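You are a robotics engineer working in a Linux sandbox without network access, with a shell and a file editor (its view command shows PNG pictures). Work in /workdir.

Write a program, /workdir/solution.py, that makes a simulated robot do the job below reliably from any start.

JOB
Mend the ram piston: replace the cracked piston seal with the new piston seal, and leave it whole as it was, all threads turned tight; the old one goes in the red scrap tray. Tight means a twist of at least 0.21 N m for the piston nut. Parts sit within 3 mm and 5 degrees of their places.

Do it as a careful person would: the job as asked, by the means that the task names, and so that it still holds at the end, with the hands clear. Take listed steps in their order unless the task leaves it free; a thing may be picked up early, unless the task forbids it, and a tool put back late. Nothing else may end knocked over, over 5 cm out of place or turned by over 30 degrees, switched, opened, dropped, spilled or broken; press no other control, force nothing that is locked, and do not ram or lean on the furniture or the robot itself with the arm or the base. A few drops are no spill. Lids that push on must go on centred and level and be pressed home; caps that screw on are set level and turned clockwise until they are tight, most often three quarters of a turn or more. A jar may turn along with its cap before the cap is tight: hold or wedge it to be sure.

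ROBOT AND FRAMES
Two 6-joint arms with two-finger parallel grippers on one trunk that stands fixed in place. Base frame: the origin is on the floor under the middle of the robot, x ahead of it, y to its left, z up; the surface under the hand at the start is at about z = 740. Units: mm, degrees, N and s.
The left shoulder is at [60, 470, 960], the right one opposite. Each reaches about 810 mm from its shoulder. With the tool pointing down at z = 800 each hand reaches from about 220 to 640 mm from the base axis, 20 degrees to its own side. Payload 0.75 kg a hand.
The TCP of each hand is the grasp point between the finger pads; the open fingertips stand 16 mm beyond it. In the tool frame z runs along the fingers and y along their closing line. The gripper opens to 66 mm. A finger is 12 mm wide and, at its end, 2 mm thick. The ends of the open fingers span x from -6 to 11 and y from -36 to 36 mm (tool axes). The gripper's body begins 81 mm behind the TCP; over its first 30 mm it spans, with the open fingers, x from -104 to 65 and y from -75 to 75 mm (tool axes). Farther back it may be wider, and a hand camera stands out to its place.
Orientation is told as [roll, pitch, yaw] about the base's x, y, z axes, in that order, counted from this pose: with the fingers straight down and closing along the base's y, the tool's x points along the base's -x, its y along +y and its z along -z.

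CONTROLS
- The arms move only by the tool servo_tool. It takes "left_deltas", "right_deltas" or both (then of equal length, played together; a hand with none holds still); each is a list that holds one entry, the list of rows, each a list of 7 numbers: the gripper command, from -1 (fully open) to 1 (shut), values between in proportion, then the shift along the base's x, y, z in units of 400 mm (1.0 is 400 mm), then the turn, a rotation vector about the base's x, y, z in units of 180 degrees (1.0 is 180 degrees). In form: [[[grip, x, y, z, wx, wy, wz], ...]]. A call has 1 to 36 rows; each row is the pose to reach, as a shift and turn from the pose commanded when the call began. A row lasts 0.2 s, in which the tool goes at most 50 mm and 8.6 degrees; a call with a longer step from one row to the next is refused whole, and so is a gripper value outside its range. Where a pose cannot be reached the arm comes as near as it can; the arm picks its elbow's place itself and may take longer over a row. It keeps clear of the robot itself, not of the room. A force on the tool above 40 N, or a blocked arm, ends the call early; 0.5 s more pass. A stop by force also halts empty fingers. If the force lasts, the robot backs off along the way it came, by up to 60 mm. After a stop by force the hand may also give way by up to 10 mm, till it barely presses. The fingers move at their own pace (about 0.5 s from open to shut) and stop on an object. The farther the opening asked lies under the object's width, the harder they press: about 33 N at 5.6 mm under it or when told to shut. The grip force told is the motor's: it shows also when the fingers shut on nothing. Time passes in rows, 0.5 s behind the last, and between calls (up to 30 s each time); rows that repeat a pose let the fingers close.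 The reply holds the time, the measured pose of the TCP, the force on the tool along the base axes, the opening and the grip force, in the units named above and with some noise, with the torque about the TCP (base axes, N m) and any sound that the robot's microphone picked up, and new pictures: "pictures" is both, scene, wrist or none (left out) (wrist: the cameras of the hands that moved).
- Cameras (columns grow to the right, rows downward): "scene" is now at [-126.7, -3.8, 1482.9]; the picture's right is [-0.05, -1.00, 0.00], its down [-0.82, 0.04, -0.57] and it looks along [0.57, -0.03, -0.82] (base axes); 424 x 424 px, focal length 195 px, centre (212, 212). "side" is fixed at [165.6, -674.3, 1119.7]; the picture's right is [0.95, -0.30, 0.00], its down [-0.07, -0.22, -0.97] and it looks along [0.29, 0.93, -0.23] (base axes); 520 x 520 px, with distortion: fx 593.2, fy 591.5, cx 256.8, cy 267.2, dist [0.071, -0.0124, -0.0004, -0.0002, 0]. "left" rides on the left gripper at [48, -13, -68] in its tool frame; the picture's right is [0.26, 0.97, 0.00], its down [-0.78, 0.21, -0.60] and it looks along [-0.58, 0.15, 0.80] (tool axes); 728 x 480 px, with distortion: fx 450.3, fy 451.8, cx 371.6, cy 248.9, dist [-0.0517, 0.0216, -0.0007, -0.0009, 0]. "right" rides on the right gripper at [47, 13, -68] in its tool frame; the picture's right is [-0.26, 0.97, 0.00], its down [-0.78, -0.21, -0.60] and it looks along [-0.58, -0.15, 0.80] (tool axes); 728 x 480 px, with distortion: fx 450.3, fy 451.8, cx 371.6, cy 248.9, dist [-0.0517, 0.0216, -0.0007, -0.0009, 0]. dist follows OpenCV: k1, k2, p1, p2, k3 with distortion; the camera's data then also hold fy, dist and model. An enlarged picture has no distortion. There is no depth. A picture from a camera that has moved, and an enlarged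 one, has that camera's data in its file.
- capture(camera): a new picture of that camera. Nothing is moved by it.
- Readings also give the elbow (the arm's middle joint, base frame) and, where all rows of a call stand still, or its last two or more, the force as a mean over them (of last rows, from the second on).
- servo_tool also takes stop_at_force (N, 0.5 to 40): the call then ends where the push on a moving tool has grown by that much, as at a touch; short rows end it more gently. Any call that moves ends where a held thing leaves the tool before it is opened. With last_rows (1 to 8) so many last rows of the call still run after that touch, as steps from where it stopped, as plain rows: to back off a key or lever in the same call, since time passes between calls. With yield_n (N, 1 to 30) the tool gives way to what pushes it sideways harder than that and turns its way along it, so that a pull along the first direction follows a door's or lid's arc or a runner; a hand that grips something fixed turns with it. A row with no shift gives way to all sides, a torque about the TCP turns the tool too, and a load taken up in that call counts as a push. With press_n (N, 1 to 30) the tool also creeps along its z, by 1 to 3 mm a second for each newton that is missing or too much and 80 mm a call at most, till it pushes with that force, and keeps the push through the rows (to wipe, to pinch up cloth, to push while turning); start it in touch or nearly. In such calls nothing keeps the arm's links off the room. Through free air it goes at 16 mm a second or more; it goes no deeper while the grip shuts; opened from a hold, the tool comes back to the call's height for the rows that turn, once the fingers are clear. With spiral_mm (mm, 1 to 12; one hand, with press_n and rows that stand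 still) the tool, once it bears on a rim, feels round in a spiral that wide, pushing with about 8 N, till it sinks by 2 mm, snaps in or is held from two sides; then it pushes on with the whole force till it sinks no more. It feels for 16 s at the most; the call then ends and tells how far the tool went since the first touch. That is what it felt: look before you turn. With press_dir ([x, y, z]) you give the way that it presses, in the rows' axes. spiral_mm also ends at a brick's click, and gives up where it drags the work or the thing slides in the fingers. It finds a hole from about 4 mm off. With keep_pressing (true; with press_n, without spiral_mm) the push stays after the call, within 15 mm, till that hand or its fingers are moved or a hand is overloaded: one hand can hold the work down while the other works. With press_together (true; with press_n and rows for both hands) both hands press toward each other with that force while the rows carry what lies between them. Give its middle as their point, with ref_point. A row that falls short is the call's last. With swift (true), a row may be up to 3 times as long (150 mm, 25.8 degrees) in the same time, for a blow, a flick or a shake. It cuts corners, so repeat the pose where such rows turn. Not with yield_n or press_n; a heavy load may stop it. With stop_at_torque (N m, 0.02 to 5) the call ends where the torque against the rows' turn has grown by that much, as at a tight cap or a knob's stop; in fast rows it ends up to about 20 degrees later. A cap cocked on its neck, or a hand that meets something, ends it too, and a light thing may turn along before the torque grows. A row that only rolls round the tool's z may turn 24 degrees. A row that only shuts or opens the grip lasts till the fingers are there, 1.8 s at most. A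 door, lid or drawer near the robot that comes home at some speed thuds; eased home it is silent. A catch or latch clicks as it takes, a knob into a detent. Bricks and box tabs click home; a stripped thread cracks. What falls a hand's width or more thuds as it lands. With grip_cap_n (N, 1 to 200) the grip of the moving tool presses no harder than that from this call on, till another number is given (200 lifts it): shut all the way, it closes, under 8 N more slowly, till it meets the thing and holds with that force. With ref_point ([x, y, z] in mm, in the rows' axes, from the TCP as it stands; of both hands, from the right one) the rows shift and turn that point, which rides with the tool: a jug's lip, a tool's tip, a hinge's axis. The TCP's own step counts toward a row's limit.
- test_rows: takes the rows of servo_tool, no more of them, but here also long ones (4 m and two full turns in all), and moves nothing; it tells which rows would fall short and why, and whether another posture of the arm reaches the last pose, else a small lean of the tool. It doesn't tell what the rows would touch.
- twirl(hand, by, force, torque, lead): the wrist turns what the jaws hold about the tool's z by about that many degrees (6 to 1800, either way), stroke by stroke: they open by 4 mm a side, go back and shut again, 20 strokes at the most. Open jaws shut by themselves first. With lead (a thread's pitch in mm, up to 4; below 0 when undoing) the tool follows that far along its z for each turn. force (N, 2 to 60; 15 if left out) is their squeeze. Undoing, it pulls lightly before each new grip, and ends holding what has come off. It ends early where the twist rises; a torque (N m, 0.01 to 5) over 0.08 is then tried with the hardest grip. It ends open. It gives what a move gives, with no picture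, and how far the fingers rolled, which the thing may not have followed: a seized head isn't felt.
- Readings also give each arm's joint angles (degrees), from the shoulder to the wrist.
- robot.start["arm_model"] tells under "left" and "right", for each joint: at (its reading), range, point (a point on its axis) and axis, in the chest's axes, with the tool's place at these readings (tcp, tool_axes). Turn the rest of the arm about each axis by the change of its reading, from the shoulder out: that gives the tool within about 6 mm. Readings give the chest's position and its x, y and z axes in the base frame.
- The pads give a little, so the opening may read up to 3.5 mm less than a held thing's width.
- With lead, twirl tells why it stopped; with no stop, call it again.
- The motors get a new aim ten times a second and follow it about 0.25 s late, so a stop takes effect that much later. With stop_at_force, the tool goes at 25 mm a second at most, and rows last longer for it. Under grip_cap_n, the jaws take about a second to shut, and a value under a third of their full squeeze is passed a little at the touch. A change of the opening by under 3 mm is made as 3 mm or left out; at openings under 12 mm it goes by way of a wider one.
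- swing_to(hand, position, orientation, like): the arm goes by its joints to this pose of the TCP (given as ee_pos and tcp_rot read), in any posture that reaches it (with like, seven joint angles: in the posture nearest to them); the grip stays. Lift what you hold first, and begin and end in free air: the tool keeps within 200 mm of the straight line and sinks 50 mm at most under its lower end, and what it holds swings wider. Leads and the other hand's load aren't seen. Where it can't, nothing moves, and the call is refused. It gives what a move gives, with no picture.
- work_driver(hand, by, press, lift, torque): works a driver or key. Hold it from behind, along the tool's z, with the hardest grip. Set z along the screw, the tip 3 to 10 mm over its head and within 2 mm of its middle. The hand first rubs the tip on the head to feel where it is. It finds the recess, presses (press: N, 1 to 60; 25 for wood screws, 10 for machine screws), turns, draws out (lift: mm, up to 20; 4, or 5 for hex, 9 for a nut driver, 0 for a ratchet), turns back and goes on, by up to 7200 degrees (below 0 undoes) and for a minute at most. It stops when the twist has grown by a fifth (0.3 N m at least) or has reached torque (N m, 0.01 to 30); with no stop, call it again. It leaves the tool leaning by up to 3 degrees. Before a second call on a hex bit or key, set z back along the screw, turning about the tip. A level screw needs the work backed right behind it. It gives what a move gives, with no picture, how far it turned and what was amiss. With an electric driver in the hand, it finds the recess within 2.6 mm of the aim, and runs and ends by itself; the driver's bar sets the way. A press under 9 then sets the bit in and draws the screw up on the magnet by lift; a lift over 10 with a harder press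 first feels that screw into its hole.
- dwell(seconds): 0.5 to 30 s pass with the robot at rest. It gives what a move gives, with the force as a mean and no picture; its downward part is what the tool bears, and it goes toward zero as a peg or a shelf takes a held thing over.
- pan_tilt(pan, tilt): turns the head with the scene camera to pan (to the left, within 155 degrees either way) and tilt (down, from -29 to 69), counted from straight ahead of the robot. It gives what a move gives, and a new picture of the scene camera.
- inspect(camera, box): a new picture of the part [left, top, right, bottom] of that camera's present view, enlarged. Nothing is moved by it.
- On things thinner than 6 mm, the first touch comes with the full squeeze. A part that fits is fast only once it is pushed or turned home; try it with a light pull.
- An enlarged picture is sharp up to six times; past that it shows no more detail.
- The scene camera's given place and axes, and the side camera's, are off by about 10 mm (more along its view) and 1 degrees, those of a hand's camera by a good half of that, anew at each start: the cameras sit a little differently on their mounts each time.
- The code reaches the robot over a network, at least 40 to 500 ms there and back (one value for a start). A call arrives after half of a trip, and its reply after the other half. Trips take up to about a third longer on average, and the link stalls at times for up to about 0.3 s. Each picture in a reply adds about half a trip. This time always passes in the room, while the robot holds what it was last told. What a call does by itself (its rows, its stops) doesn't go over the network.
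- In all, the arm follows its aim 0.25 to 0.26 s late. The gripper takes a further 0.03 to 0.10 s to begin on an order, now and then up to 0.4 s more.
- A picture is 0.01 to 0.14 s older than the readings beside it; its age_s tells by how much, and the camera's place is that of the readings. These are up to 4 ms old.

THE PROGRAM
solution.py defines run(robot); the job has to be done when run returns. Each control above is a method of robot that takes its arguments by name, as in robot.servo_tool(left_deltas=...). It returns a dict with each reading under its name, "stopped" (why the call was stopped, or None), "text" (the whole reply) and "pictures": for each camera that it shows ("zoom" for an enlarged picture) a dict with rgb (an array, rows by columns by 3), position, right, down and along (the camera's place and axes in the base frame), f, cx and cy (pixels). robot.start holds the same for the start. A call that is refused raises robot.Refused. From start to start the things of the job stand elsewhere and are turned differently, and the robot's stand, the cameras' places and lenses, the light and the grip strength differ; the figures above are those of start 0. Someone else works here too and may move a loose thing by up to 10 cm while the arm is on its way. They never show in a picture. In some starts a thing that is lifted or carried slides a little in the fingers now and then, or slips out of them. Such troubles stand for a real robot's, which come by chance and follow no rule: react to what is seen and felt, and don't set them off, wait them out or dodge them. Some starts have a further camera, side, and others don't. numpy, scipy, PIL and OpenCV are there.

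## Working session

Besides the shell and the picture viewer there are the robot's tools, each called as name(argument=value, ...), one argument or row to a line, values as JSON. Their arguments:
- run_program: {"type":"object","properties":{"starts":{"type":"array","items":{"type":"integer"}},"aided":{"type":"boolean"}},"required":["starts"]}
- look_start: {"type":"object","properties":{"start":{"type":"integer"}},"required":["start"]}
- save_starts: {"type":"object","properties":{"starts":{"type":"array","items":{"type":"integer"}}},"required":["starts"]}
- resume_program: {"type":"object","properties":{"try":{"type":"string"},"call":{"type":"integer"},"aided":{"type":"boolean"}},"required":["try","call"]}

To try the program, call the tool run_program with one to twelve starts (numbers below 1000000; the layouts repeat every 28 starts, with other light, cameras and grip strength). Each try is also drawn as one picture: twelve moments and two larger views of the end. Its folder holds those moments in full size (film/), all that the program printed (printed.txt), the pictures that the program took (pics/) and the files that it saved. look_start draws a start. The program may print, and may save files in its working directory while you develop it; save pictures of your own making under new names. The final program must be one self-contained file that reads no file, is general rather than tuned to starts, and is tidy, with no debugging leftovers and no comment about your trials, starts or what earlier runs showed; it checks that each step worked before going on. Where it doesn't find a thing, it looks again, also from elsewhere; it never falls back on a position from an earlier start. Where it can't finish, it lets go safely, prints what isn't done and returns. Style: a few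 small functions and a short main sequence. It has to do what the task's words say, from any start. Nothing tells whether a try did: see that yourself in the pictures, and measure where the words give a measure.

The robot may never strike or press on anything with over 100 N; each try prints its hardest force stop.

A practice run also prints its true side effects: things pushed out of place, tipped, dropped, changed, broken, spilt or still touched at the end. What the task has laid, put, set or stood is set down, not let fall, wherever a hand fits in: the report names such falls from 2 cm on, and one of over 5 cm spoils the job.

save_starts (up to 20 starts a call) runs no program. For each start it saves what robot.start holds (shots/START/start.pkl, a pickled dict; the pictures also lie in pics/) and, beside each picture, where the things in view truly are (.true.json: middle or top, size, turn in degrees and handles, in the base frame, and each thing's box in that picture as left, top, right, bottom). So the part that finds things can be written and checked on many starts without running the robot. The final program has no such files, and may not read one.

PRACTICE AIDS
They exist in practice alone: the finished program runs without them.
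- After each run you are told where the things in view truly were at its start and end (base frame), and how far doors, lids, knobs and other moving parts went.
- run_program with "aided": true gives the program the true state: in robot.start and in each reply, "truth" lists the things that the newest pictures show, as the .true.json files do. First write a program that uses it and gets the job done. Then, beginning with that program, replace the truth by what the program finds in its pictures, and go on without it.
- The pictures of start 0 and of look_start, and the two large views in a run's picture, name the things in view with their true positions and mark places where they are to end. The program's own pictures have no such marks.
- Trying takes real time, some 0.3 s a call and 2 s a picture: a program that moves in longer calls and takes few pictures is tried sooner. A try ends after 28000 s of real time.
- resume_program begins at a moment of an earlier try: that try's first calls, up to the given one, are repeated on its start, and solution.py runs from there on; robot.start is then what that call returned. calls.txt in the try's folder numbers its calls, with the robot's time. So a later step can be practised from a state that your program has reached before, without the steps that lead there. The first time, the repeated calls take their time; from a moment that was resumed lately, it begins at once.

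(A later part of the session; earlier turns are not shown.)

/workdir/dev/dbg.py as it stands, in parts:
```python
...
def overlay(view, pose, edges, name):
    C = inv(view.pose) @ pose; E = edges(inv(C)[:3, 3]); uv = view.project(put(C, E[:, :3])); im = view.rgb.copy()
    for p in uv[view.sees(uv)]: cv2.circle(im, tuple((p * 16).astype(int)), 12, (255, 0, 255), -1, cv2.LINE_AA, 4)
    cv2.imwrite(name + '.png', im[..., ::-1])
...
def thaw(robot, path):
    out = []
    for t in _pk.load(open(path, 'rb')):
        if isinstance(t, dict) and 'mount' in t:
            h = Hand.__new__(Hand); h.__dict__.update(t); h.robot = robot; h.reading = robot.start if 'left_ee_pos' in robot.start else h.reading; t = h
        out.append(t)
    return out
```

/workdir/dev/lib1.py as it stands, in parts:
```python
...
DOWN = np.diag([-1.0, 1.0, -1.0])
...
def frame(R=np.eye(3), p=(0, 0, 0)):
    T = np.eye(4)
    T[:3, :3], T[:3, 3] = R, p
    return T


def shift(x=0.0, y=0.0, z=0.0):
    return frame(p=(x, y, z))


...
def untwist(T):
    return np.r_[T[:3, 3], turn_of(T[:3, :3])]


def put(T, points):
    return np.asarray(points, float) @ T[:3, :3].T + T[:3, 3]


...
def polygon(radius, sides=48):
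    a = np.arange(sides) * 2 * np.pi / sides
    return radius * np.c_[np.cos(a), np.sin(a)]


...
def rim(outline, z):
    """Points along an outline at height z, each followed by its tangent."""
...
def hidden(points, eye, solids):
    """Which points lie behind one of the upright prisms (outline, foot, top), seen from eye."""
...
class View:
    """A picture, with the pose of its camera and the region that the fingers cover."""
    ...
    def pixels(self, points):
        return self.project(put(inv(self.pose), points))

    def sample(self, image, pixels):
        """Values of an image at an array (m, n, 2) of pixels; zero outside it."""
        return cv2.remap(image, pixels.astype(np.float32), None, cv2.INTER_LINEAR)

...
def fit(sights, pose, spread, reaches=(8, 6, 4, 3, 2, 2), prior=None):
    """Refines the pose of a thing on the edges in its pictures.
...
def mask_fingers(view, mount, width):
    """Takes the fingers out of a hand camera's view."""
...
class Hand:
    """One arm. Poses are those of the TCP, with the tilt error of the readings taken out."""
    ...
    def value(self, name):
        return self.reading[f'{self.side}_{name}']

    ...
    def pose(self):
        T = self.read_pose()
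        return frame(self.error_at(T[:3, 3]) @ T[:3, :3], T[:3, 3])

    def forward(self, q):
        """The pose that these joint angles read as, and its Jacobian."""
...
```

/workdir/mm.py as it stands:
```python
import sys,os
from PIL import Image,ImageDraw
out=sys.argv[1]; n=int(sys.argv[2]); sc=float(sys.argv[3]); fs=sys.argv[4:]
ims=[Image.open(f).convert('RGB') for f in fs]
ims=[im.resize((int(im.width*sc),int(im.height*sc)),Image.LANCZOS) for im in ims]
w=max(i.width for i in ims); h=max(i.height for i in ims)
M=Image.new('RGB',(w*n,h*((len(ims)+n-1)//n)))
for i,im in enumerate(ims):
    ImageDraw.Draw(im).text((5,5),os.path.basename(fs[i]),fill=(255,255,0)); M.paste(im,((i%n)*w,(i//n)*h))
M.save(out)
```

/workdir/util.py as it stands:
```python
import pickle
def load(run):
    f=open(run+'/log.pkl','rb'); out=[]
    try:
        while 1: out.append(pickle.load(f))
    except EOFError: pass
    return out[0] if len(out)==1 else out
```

```bash
cd /workdir; cat runs/010_start0/printed.txt | cut -c1-230 | sed "s/('guide ring', \[460.0, 180.0, 842.0\], -90.0, 0), //; s/('back-up ring', \[460.0, 180.0, 850.0\], -90.0, 0), //" | head -90; ls runs/010_start0/pics | grep png | tr '\n' ' '
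```

```text
#1 start [462.  184.7 906.3] [ 0.49  0.47 -0.01] F [-1.5, 0.8, -1.6] Tz -0.05 w 48.8 32.5 
#2 opened [462.4 184.7 906.5] [ 0.49  0.27 -0.01] F [0.3, -0.1, -1.2] Tz -0.06 w 65.8 0.1 
#3 up [461.8 184.4 971.1] [-0.18 -0.03 -0.71] F [2.0, -0.6, -0.3] Tz 0.04 w 65.8 0.0 
#4 swung [441.4 184.8 963.7] [ 2.33  1.37 -0.24] F [7.8, -6.0, 0.9] Tz -0.04 w 65.8 0.0 
[441.4, 184.8, 963.7] [2.5, 4.2, -0.2]
    []
[ 0.16 -2.15  0.3  -0.18 -0.12  0.43]
#5 rolled [440.  186.6 964.3] [  -1.5     3.89 -169.3 ] F [5.1, -2.6, 0.4] Tz 0.04 w 65.8 0.0 
[ 0.13 -1.65 -0.41  0.09  0.15 -0.5 ]
#6 back [439.1 186.6 964.6] [ 2.55  1.36 -0.54] F [2.2, -1.1, -0.3] Tz -0.06 w 65.8 0.0 
[ 0.09 -1.57 -0.48 -0.   -0.03  0.66]
#7 swung [455.9 186.3 961. ] [ 2.08  0.87 -0.02] F [-5.4, 5.2, -3.0] Tz 0.07 w 65.8 0.1 
[455.9, 186.3, 961.0] [2.2, 3.7, 0.0]
    []
[-0.1  -0.34 -1.21 -0.13  0.17 -0.05]
#8 rolled [457.2 185.5 960.5] [  -1.12    3.44 -169.7 ] F [0.4, -0.3, 0.9] Tz 0.04 w 65.8 0.1 
[-0.13 -0.83 -0.48  0.01 -0.16 -0.38]
#9 back [458.  185.9 960.4] [ 2.21  0.76 -0.62] F [0.4, 0.4, 0.2] Tz -0.04 w 65.8 0.1 
[-0.07 -0.79 -0.57  0.06 -0.    0.57]
#22 at guide [463.7 185.4 892.2] [ 0.14  0.07 -0.91] F [2.9, -1.7, -0.2] Tz 0.05 w 65.8 0.1 
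#23 shut [463.6 185.4 892.3] [ 0.14  0.07 -0.91] F [3.8, -1.8, 0.7] Tz -0.01 w 48.8 33.0 
    truth [('guide ring', [461.0, 180.0, 878.0], -89.0, 0)]
#25 pull [462.2 186.5 897.1] [ 0.14  0.17 -0.91] F [3.3, -3.4, -0.3] Tz 0.01 w 48.8 32.9 
    truth [('guide ring', [459.0, 181.0, 883.0], -89.0, 0)]
#26 pull [461.4 187.2 902.9] [ 0.25  0.37 -0.91] F [0.2, -0.5, -1.6] Tz -0.04 w 48.8 33.0 
    truth [('guide ring', [460.0, 180.0, 842.0], -89.0, 0), ('guide ring', [458.0, 182.0, 888.0], -89.0, 0)]
#27 pull [461.7 187.3 909.8] [ 0.34  0.27 -0.71] F [1.7, 0.1, -0.9] Tz -0.03 w 48.8 32.9 
    truth [('guide ring', [460.0, 180.0, 842.0], -89.0, 0), ('guide ring', [459.0, 182.0, 895.0], -88.0, 0)]
#28 pull [462.  186.3 915.3] [ 0.13  0.37 -0.71] F [3.3, -2.1, 0.6] Tz -0.01 w 48.8 33.2 
    truth [('guide ring', [460.0, 180.0, 842.0], -89.0, 0), ('guide ring', [459.0, 181.0, 901.0], -88.0, 0)]
#29 up [462.9 186.5 949.1] [ 0.34  0.27 -0.81] F [-2.0, 1.2, -2.3] Tz -0.03 w 48.8 32.7 
    truth [('guide ring', [460.0, 180.0, 842.0], -89.0, 0), ('guide ring', [460.0, 181.0, 935.0], -88.0, 0)]
#31 over [302.  248.7 957. ] [-0.76 -0.99 -0.01] F [0.4, 0.2, -0.1] Tz -0.03 w 48.8 33.0 
#32 near [300.9 249.  771.7] [ 0.23 -0.09  0.09] F [0.6, -0.7, -0.9] Tz -0.08 w 48.8 33.4 
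#33 down [299.5 248.1 764.5] [-0.38  0.01  0.08] F [2.3, -1.9, -0.8] Tz 0.01 w 48.8 32.9 
#34 down [298.5 250.7 759.7] [ 0.15  0.21 -0.32] F [-0.3, 0.1, -0.6] Tz -0.03 w 48.8 33.0 
#35 down [299.8 250.2 758.7] [-0.06 -0.19 -0.11] F [-4.6, 2.9, 17.6] Tz 0.0 w 48.8 32.6 
    truth [('guide ring', [460.0, 180.0, 842.0], -89.0, 0), ('guide ring', [296.0, 244.0, 745.0], -88.0, 0)]
#37 left it [298.4 252.8 790.6] [ 0.25  0.31 -0.02] F [-3.6, 2.3, -0.9] Tz -0.01 w 65.8 0.0 
    truth [('guide ring', [460.0, 180.0, 842.0], -89.0, 0), ('guide ring', [296.0, 244.0, 745.0], -88.0, 0)]
#50 at back [464.  185.1 886.2] [-0.06 -0.13 -0.81] F [1.6, -0.7, -0.4] Tz 0.0 w 65.8 0.1 
#51 shut [463.4 185.6 886.3] [ 0.14  0.07 -0.81] F [-1.7, 2.3, -1.2] Tz -0.01 w 48.0 32.9 
    truth [('back-up ring', [460.0, 180.0, 850.0], -89.0, 0), ('back-up ring', [459.0, 180.0, 870.0], -88.0, 0)]
#53 pull [463.4 185.9 890.6] [ 0.24  0.17 -0.81] F [-1.6, 2.1, -2.2] Tz -0.05 w 48.0 33.2 
    truth [('back-up ring', [460.0, 180.0, 850.0], -89.0, 0), ('back-up ring', [459.0, 180.0, 874.0], -88.0, 0)]
#54 pull [463.2 185.9 896.7] [ 0.24  0.17 -0.81] F [-2.1, 3.4, -3.1] Tz -0.02 w 48.0 32.5 
    truth [('back-up ring', [460.0, 180.0, 850.0], -88.0, 0), ('back-up ring', [459.0, 181.0, 880.0], -88.0, 0)]
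#55 pull [462.7 186.  902.3] [ 0.14  0.17 -0.81] F [-0.9, 1.6, -1.2] Tz 0.0 w 48.0 32.8 
    truth [('back-up ring', [460.0, 180.0, 850.0], -88.0, 0), ('back-up ring', [459.0, 180.0, 886.0], -88.0, 0)]
#56 pull [462.7 186.1 907.8] [ 0.24  0.17 -0.81] F [2.0, -1.0, -2.7] Tz -0.01 w 48.0 32.9 
    truth [('back-up ring', [460.0, 180.0, 850.0], -88.0, 0), ('back-up ring', [459.0, 181.0, 891.0], -88.0, 0)]
#57 pull [463.3 186.2 914. ] [ 0.24 -0.03 -0.81] F [2.3, 0.7, -1.0] Tz -0.04 w 48.0 32.8 
    truth [('back-up ring', [460.0, 180.0, 850.0], -88.0, 0), ('back-up ring', [459.0, 181.0, 897.0], -88.0, 0)]
#58 up [463.1 185.5 950.4] [ 0.14  0.27 -0.91] F [0.3, -0.6, -0.7] Tz -0.05 w 48.0 32.5 
    truth [('back-up ring', [460.0, 180.0, 850.0], -88.0, 0), ('back-up ring', [459.0, 180.0, 934.0], -88.0, 0)]
#60 over [300.4 167.1 956.9] [-0.99 -0.88 -0.22] F [2.2, -2.7, 0.8] Tz -0.04 w 48.0 33.4 
#61 near [299.7 170.5 773.4] [0.2  0.32 0.27] F [-1.1, 0.0, 0.8] Tz 0.04 w 48.0 33.0 
#62 down [299.8 170.9 764.9] [0.11 0.22 0.17] F [0.3, -0.7, -0.2] Tz -0.03 w 48.0 33.6 
#63 down [300.3 170.8 760.3] [ 0.33 -0.09 -0.22] F [-0.4, 0.2, 2.7] Tz 0.04 w 48.0 33.1 
#64 down [301.4 169.1 759.8] [-0.38 -0.19 -0.02] F [-4.6, 5.9, 16.0] Tz 0.06 w 48.2 33.5 
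    truth [('back-up ring', [460.0, 180.0, 850.0], -88.0, 0), ('back-up ring', [295.0, 162.0, 744.0], -88.0, 0)]
#66 left it [299.4 170.3 790.1] [-0.2   0.22  0.27] F [-1.5, 2.5, -0.2] Tz -0.04 w 66.0 0.0 
    truth [('back-up ring', [460.0, 180.0, 850.0], -88.0, 0), ('back-up ring', [295.0, 162.0, 743.0], -88.0, 0)]
#76 at cracked [463.2 185.7 873. ] [ 0.14 -0.03 -0.91] F [2.1, -1.5, 0.4] Tz 0.02 w 66.0 0.0 
#77 cap 3 [462.8 186.  872. ] [ 0.05 -0.03 -1.01] F [0.9, -1.2, 0.1] Tz 0.0 w 50.5 3.6 
#78 cap 6 [462.8 186.1 872.1] [ 0.05 -0.03 -1.01] F [1.2, -0.7, 0.0] Tz -0.02 w 50.5 3.9 
#79 cap 12 [462.8 186.1 872. ] [ 0.05 -0.13 -1.01] F [3.8, -2.3, 0.5] Tz -0.09 w 50.0 11.8 
#81 shut [462.8 186.1 872. ] [ 0.05 -0.13 -1.01] F [3.1, -2.7, 0.9] Tz -0.09 w 49.5 31.6 
    truth [('cracked piston seal', [460.0, 180.0, 860.0], -89.0, 0)]
#83 pull [462.4 185.7 873.2] [ 0.12  0.07 -0.51] F [0.8, -1.2, -6.2] Tz 0.0 w 49.5 31.1 
    truth [('cracked piston seal', [460.0, 180.0, 861.0], -88.0, 0)]
#84 pull [462.2 185.7 876.4] [ 0.23  0.37 -0.61] F [3.9, -3.6, -6.9] Tz 0.04 w 49.5 31.2 
    truth [('cracked piston seal', [460.0, 180.0, 864.0], -88.0, 0)]
#85 pull [462.3 185.7 880.5] [ 0.33  0.47 -0.61] F [3.1, -2.7, -7.8] Tz 0.05 w 49.5 31.5 
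    truth [('cracked piston seal', [460.0, 180.0, 869.0], -88.0, 1)]
#86 pull [462.2 185.9 885.9] [ 0.33  0.57 -0.61] F [3.1, -3.4, -8.4] Tz 0.0 w 49.5 31.0 
    truth [('cracked piston seal', [459.0, 180.0, 874.0], -88.0, 1)]
#87 pull [462.1 185.6 891.3] [ 0.53  0.77 -0.61] F [7.3, -5.2, -5.6] Tz 0.05 w 49.5 31.4 
    truth [('cracked piston seal', [459.0, 180.0, 879.0], -88.0, 1)]
#88 pull [462.  185.7 902.3] [ 0.43  0.57 -0.71] F [3.9, -1.8, -5.3] Tz -0.01 w 49.5 31.3 
    truth [('cracked piston seal', [460.0, 180.0, 890.0], -88.0, 1)]
#89 pull [461.9 185.8 904. ] [ 0.43  0.77 -0.71] F [3.7, -4.2, -7.6] Tz 0.05 w 49.5 31.5 
    truth [('cracked piston seal', [459.0, 180.0, 892.0], -88.0, 1)]
#90 pull [462.  185.7 910.3] [ 0.43  0.77 -0.71] F [7.5, -6.5, -3.8] Tz 0.07 w 49.5 31.5 
    truth [('cracked piston seal', [459.0, 180.0, 898.0], -88.0, 1)]
#91 up [461.8 186.7 947.8] [ 0.14  0.17 -0.91] F [3.5, -2.4, -5.2] Tz 0.08 w 49.5 31.4 
    truth [('cracked piston seal', [459.0, 181.0, 936.0], -88.0, 0)]
#93 over [447.  188.8 956.3] [ 1.36 -2.98  8.64] F [1.7, 5.2, 1.4] Tz 0.08 w 19.2 0.1 stopped in row 6 (left hand): the arm was blocked; the commanded pose is now the measured one
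#94 near [265.8 110.1 772.5] [ 1.94  0.06 -0.73] F [-0.1, -0.8, 1.3] Tz -0.03 w 0.0 24.2 
#95 down [287.7  62.5 760.4] [ 0.41  0.88 -0.56] F [0.6, 0.0, -0.9] Tz 0.02 w 0.0 23.5 
233_left.png 234_zoom.png 243_left.png 244_zoom.png 245_left.png 246_left.png 247_left.png 248_left.png 249_left.png 250_zoom.png 256_left.png 258_left.png 265_left.png 267_zoom.png 273_left.png 274_zoom.png 275_left.png 276_left.png 277_left.png 278_left.png 279_left.png 280_left.png 282_zoom.png 287_left.png 289_left.png 295_left.png 296_zoom.png 301_left.png 302_left.png 303_left.png 305_left.png 306_zoom.png 307_left.png 309_left.png 310_left.png 311_left.png 312_left.png 313_left.png 314_left.png 315_left.png 316_left.png 317_zoom.png 323_left.png 325_left.png 334_left.png 335_zoom.png 
```

```bash
cd /workdir && p=runs/010_start0/pics; python3 mm.py /tmp/a.png 3 1 $p/296_zoom.png $p/306_zoom.png $p/317_zoom.png $p/335_zoom.png $p/282_zoom.png $p/267_zoom.png;  python3 mm.py /tmp/b.png 2 1 $p/295_left.png $p/311_left.png $p/313_left.png $p/316_left.png
```

```text
(no output)
```

View /tmp/a.png

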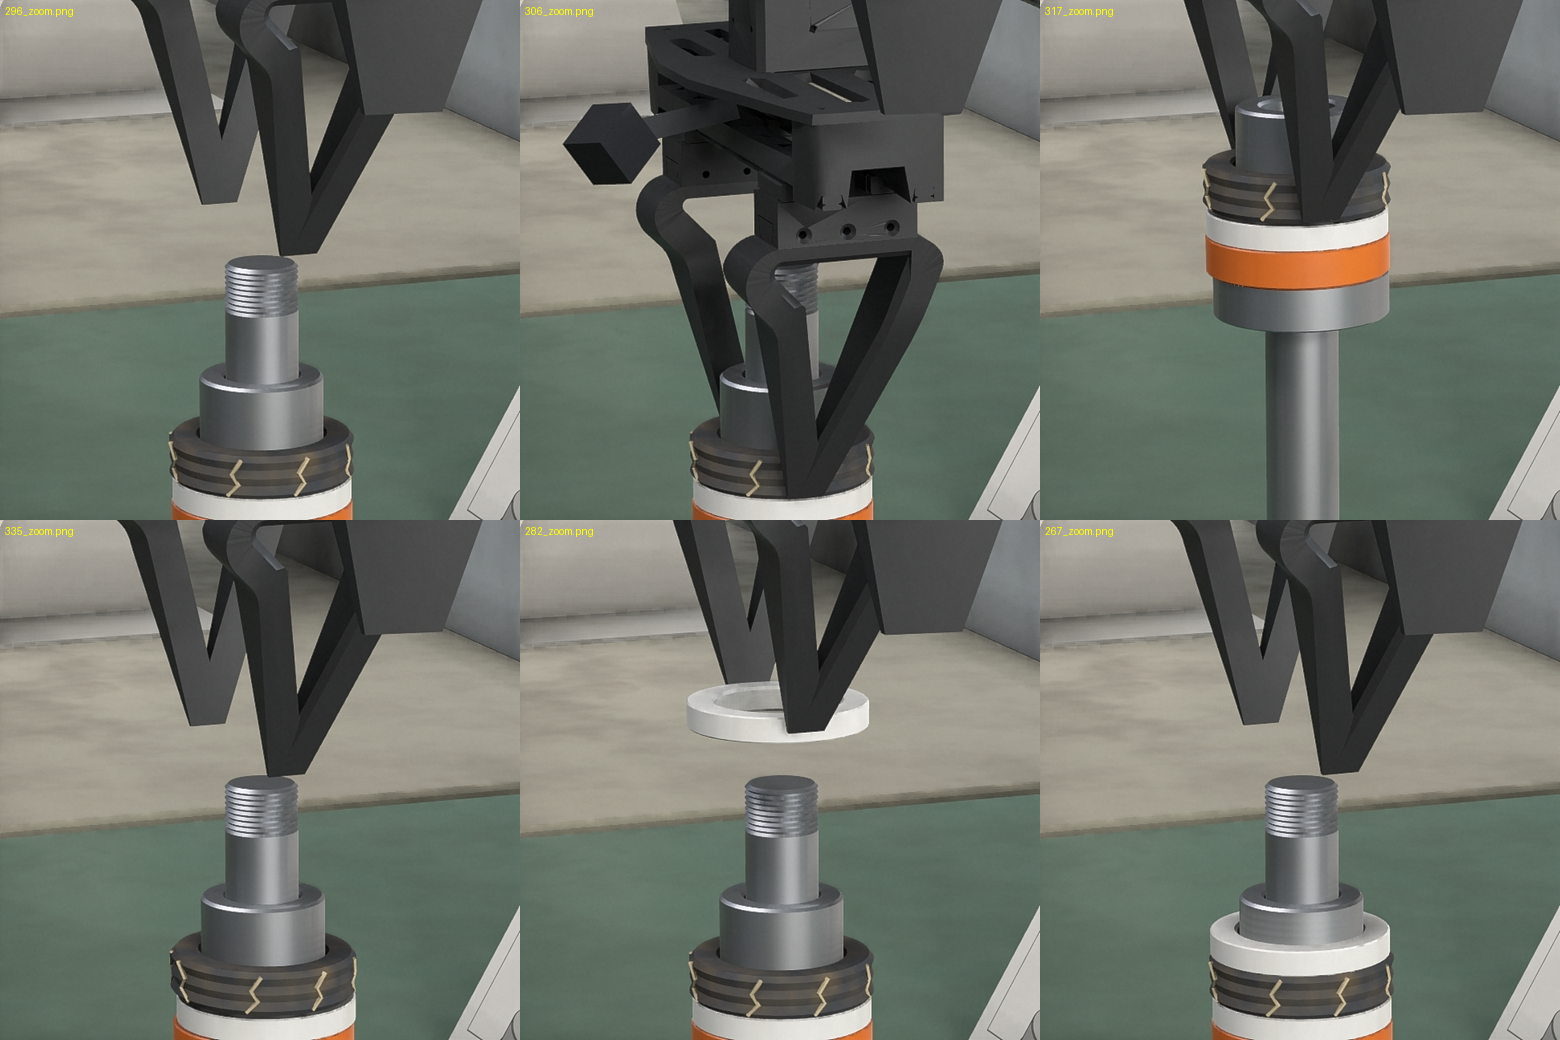

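View /tmp/b.png

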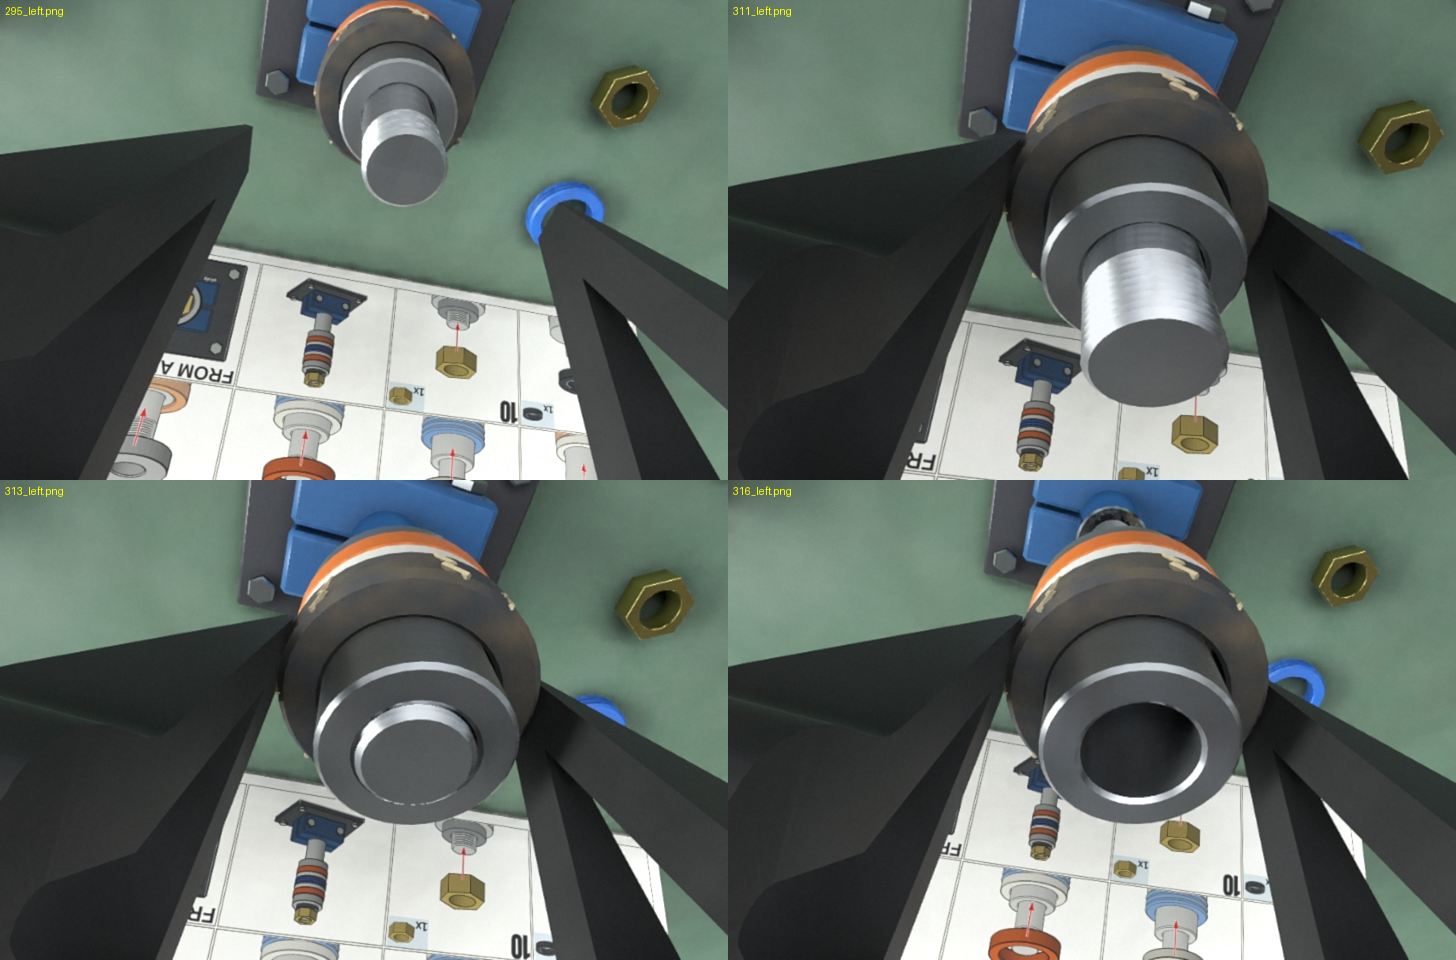

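```bash
cd /workdir && cat > m1.py <<'EOF'
exec(open('dev/lib1.py').read()); exec(open('dev/dbg.py').read())
import util, pickle
s=pickle.load(open('shots/0/start.pkl','rb'))
class Rb: start=s
R=Hand(Rb,'right')
print(R.points, R.tool, np.array(s['arm_model']['right']['range']))
P=np.r_[R.points,[R.tool[:3,3]]]; print(norm(np.diff(P,axis=0),axis=1))
from scipy.optimize import minimize
rg=np.array(s['arm_model']['right']['range'])[R.JOINTS]
for y in (130,180,230,280):
    t=np.array([460,y,830])
    r=min((minimize(lambda q:norm(R.forward(q)[0][:3,3]-t),q0,bounds=rg) for q0 in ([60,60,20,0,20,0],[60,80,0,0,0,0])),key=lambda r:r.fun)
    print(y,r.fun,r.x)
EOF
python3 m1.py; python3 mm.py /tmp/b.png 2 1 runs/009_start0/pics/{133,166,193}_left.png runs/010_start0/pics/{258,289,280,249}_left.png runs/009_start0/pics/122_left.png
```

```text
[[  60.1 -470.   912.1]
 [  60.1 -470.   960.1]
 [ 162.1 -267.5 1165.4]
 [ 247.   -98.9 1231.3]
 [ 289.5  -14.6 1264.3]
 [ 288.3  -16.8 1159.6]] [[  -1.     -0.01   -0.01  287.3 ]
 [  -0.01    1.     -0.02  -18.8 ]
 [   0.01   -0.02   -1.   1064.6 ]
 [   0.      0.      0.      1.  ]] [[-175.  175.]
 [-104.   70.]
 [   0.    0.]
 [   2.  178.]
 [-175.  175.]
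 [-105.  126.]
 [-175.  175.]]
[ 48.   305.87 199.94 100.01 104.73  95.03]
130 1.0678417826071306e-07 [56.35 61.9  42.42 -0.25 32.11 -0.  ]
180 1.3070530113931022e-07 [58.41 70.   33.7  -0.16 18.31  0.  ]
230 34.29189187893939 [60.25 70.   39.33 -0.47  0.03  0.  ]
280 75.78262754800323 [61.93 70.   37.89 -2.47  0.03  0.  ]
```

View /tmp/b.png

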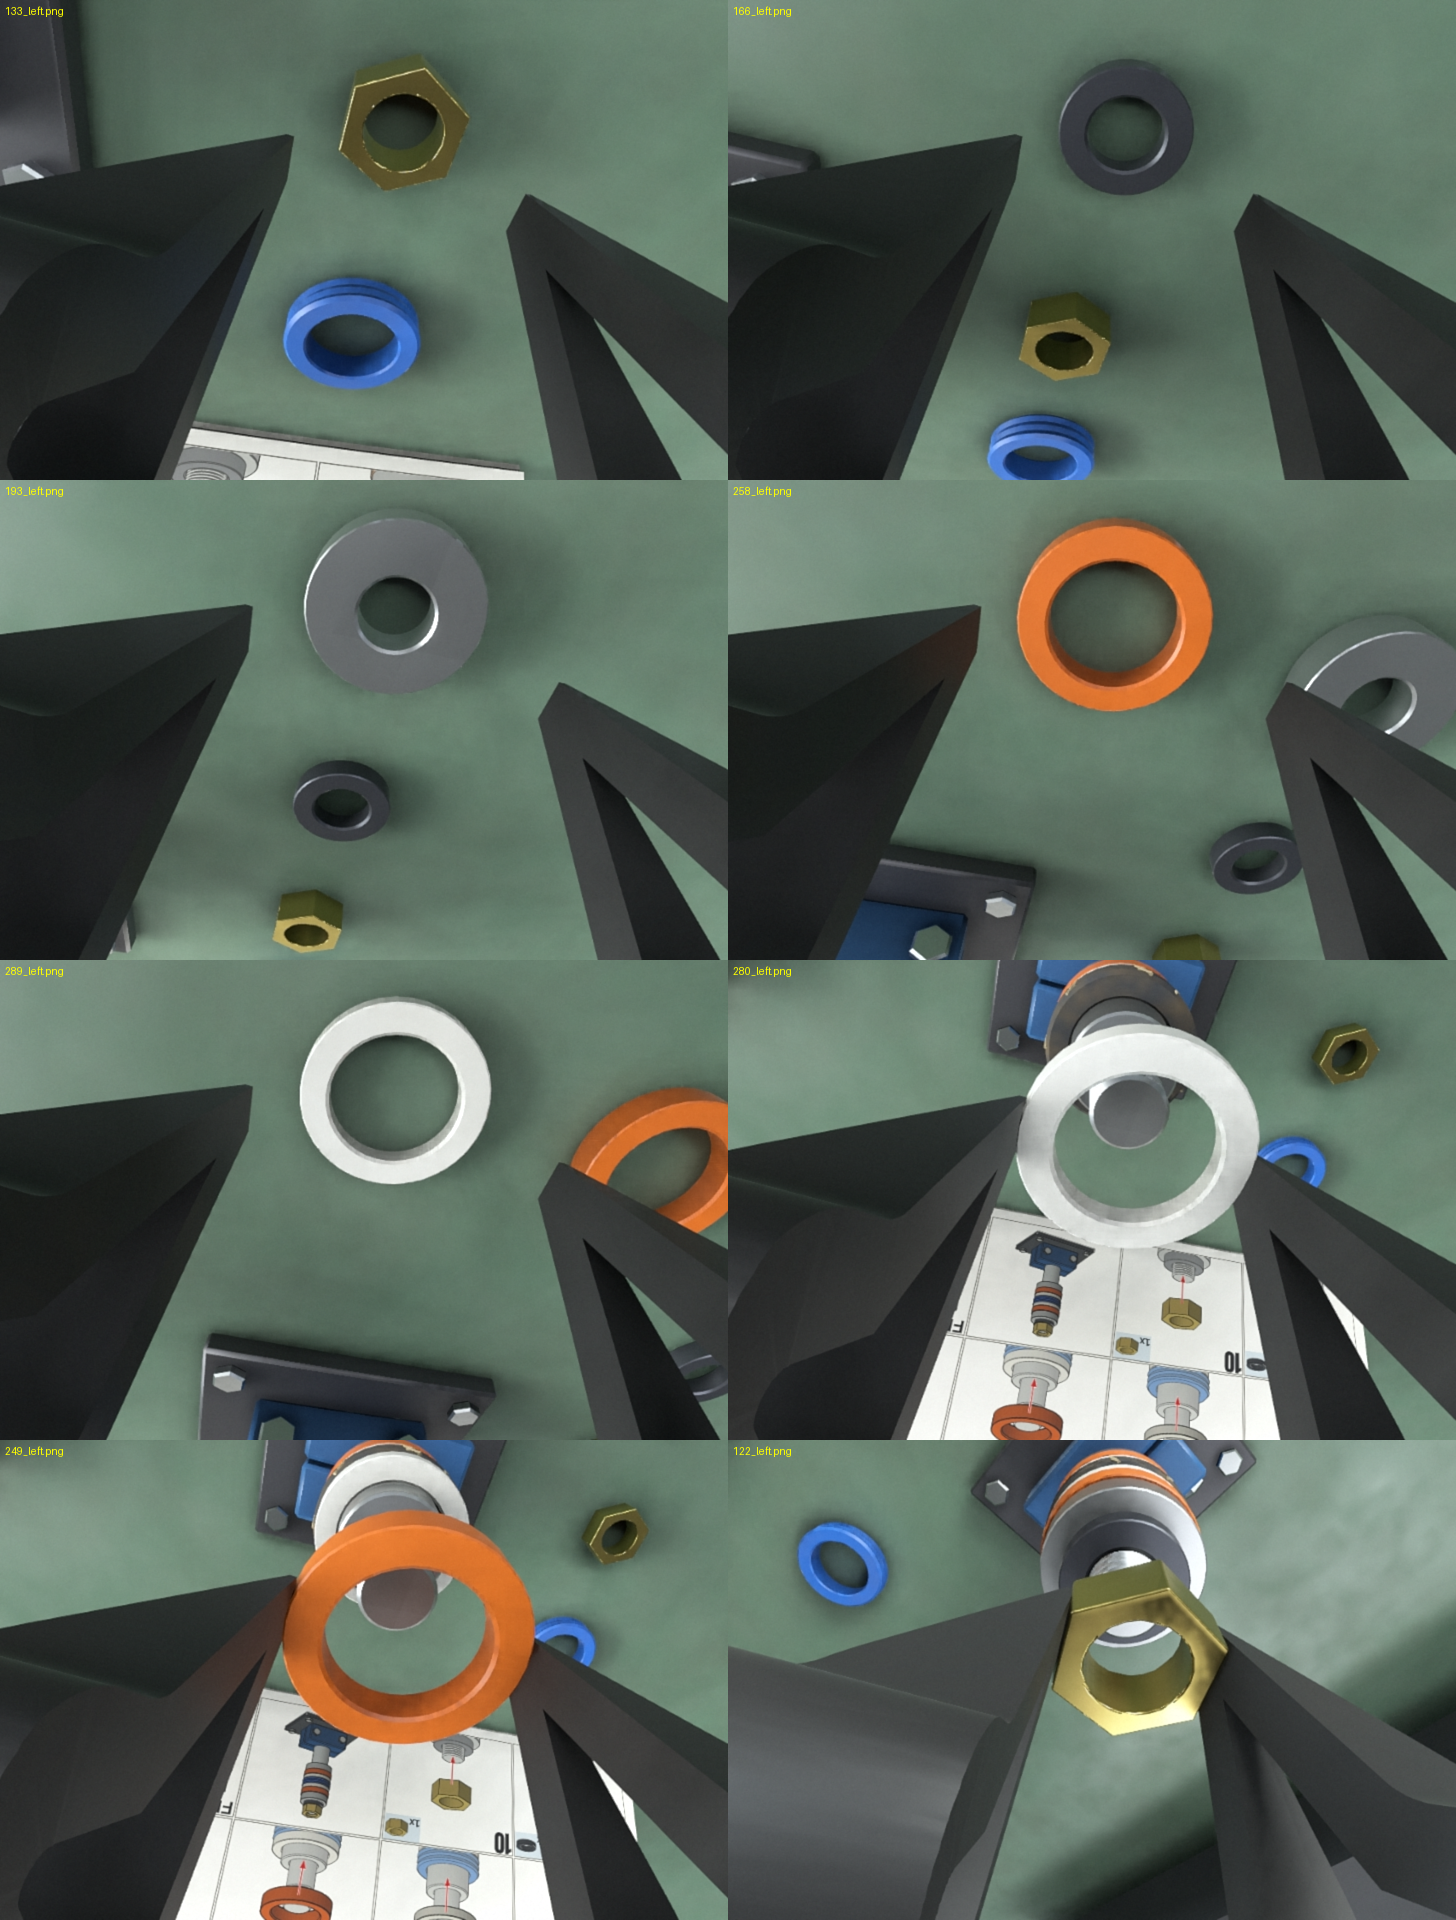

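```bash
cd /workdir && cat > m2.py <<'EOF'
exec(open('dev/lib1.py').read()); exec(open('dev/dbg.py').read())
import util, pickle
class Rb: start={}
def views(run):
    log=util.load(run); L,W=thaw(Rb,run+'/end.pkl'); out={}
    for i,(n,k,o) in enumerate(log[1:],1):
        if 'left' in o.get('pictures',{}) and 'left_ee_pos' in o:
            L.reading=o; v=View(o['pictures']['left'],L.pose()@L.mount); mask_fingers(v,L.mount,L.value('width')); out[i]=(v,L.pose(),o)
    return out,W
def ring(r,b,h,sides=48):
    O=polygon(r,sides); B=polygon(b)
    def f(eye):
        E=np.r_[rim(O,h),rim(B,h)]; F=rim(O,0); G=rim(B,0)
        F=F[~hidden(F[:,:3],eye,[(O,0,h)])]
        at=G[:,:2]+(eye[:2]-G[:,:2])*h/eye[2]
        return np.r_[E,F,G[norm(at,axis=1)<b-0.3]]
    return f
if __name__=='__main__':
    A,W=views('runs/009_start0'); B,_=views('runs/010_start0')
    print([(i,A[i][1][:3,3].round().tolist(),A[i][2]['left_width']) for i in A]); print([(i,B[i][1][:3,3].round().tolist(),B[i][2]['left_width']) for i in B])
    import matplotlib; matplotlib.use('Agg')
EOF
python3 m2.py
```

```text
[(5, [460.0, 185.0, 942.0], 50.0), (8, [461.0, 187.0, 926.0], 29.0), (14, [462.0, 185.0, 951.0], 29.0), (21, [460.0, 330.0, 758.0], 29.0), (23, [464.0, 330.0, 796.0], 50.0), (29, [464.0, 185.0, 942.0], 50.0), (39, [464.0, 186.0, 913.0], 34.8), (44, [464.0, 186.0, 948.0], 34.8), (50, [381.0, 330.0, 757.0], 34.8), (52, [381.0, 330.0, 794.0], 49.8), (56, [464.0, 185.0, 941.0], 65.8), (63, [463.0, 186.0, 903.0], 47.2), (68, [462.0, 187.0, 947.0], 47.2), (74, [302.0, 328.0, 759.0], 47.2), (76, [303.0, 329.0, 796.0], 66.0), (86, [463.0, 186.0, 942.0], 66.0), (93, [463.0, 185.0, 893.0], 48.8), (98, [463.0, 185.0, 906.0], 19.5), (108, [462.0, 186.0, 906.0], 19.8)]
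[(14, [463.0, 185.0, 942.0], 65.8), (23, [464.0, 185.0, 892.0], 48.8), (25, [462.0, 186.0, 897.0], 48.8), (26, [461.0, 187.0, 903.0], 48.8), (27, [462.0, 187.0, 910.0], 48.8), (28, [462.0, 186.0, 915.0], 48.8), (29, [463.0, 186.0, 949.0], 48.8), (35, [300.0, 250.0, 759.0], 48.8), (37, [298.0, 253.0, 791.0], 65.8), (44, [464.0, 185.0, 941.0], 65.8), (51, [463.0, 186.0, 886.0], 48.0), (53, [463.0, 186.0, 891.0], 48.0), (54, [463.0, 186.0, 897.0], 48.0), (55, [463.0, 186.0, 902.0], 48.0), (56, [463.0, 186.0, 908.0], 48.0), (57, [463.0, 186.0, 914.0], 48.0), (58, [463.0, 186.0, 950.0], 48.0), (64, [301.0, 169.0, 760.0], 48.2), (66, [299.0, 170.0, 790.0], 66.0), (71, [463.0, 185.0, 941.0], 66.0), (77, [463.0, 186.0, 872.0], 50.5), (78, [463.0, 186.0, 872.0], 50.5), (79, [463.0, 186.0, 872.0], 50.0), (81, [463.0, 186.0, 872.0], 49.5), (83, [462.0, 186.0, 873.0], 49.5), (84, [462.0, 186.0, 876.0], 49.5), (85, [462.0, 186.0, 880.0], 49.5), (86, [462.0, 186.0, 886.0], 49.5), (87, [462.0, 186.0, 891.0], 49.5), (88, [462.0, 186.0, 902.0], 49.5), (89, [462.0, 186.0, 904.0], 49.5), (90, [462.0, 186.0, 910.0], 49.5), (91, [462.0, 187.0, 948.0], 49.5), (97, [299.0, 56.0, 758.0], 0.0), (99, [298.0, 58.0, 801.0], 66.0), (108, [460.0, 185.0, 941.0], 66.0)]Traceback (most recent call last):
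  File "/workdir/m2.py", line 21, in <module>
    import matplotlib; matplotlib.use('Agg')
    ^^^^^^^^^^^^^^^^^
ModuleNotFoundError: No module named 'matplotlib'
```

```bash
cd /workdir && sed -i '/^if __name__/,$d' m2.py && cat > m3.py <<'EOF'
exec(open('m2.py').read())
A,W=views('runs/009_start0'); B,_=views('runs/010_start0')
cases=[('washer',A[44],18,11,8,(3.5,0,-18),48),('plate',A[68],24,11,12,(3.5,0,-18.5),48),('guide',B[29],25,18,10,(3.5,0,-18),48),('back',B[58],24.5,18,7,(3.5,0,-18),48),('nut',A[14],17.3,10.5,14,(0,0,-18),6),
 ('washerT',A[52],18,11,8,(2.5,0,-54),48),('plateT',A[76],24,11,12,(2.5,0,-56),48),('guideT',B[37],25,18,10,(1.5,2,-50),48),('backT',B[66],24.5,18,7,(1.5,2,-48),48),('nutT',A[23],17.3,10.5,14,(1,0,-55),6),('seal',A[23],25.5,18,12,(-80,-8,-55),48)]
rows=[]
for name,(v,T,o),r,b,h,off,sides in cases:
    P=T@frame(DOWN)@shift(-off[0],-off[1]*-1 if name!='seal' else 8,off[2]); f=ring(r,b,h,sides)
    P,q=fit([(v,f)],P,[8,8,8,2,2,5 if sides==6 else .01],(25,20,14,10,8,6,4,3,2,2))
    print(name,untwist(inv(T@frame(DOWN))@P),untwist(P),q); overlay(v,P,f,'/tmp/o_'+name)
    rr=np.arange(8,28,0.025); aa=np.radians(np.arange(0,360,2.0))
    pts=np.stack([np.outer(np.cos(aa),rr),np.outer(np.sin(aa),rr),np.full((len(aa),len(rr)),h)],-1)
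    im=v.sample(v.rgb,v.pixels(put(P,pts))).copy()
    for k in range(8,28):
        x=int((k-8)/0.025); im[:6,x]=255; im[86:94,x]=255; cv2.putText(im,str(k),(x+1,16),0,0.35,(255,255,0))
    cv2.putText(im,name,(2,170),0,0.5,(255,0,255)); rows.append(im)
rows.append(rows[-1]*0)
cv2.imwrite('/tmp/a.png',np.hstack([np.vstack(rows[:6]),np.vstack(rows[6:])])[...,::-1])
EOF
python3 m3.py
```

```text
washer [ -2.07   0.55 -18.57  -0.85  -1.15  -0.  ] [461.33 186.66 929.74  -0.77  -0.88   0.49] 0.6349206349206349
plate [ -2.17   0.   -18.83  -1.05   1.94  -0.  ] [459.44 186.95 927.79  -0.64   2.52  -0.2 ] 0.8211382113821138
guide [ -2.29   0.13 -18.25  -0.76   1.12  -0.  ] [460.52 186.77 930.86  -0.41   1.4   -0.8 ] 0.71875
back [ -4.06  -0.06 -18.58  -0.54   0.77  -0.  ] [458.95 185.55 931.84  -0.4    1.05  -0.9 ] 0.5846153846153846
nut [ -1.26   0.35 -17.65   0.77  -0.97  -0.28] [462.23 183.88 932.96   1.31   0.27 118.43] 0.8761904761904762
washerT [ -2.52   0.15 -55.14  -1.72   0.3   -0.  ] [378.36 330.08 739.16  -1.68   0.21   0.4 ] 0.6714285714285714
plateT [ -3.62  -0.95 -56.14  -1.44   2.52   0.  ] [299.59 327.97 740.23  -1.51   1.99   0.19] 0.7153284671532847
guideT [ -1.06  -2.9  -49.54  -0.41   1.17  -0.  ] [297.07 250.11 741.05  -0.16   1.48  -0.02] 0.6714285714285714
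backT [ -2.69  -1.11 -48.01  -0.05  -0.2   -0.  ] [296.53 169.01 742.1   -0.25   0.02   0.27] 0.6285714285714286
nutT [ -3.96   0.85 -45.9    1.86  -1.95   0.28] [460.03 331.19 750.18   1.94  -2.19   0.59] 0.4552238805970149
seal [ 83.39   7.35 -59.77   0.36   0.69  -0.  ] [547.41 338.18 736.7    0.43   0.45   0.31] 0.6811594202898551
```

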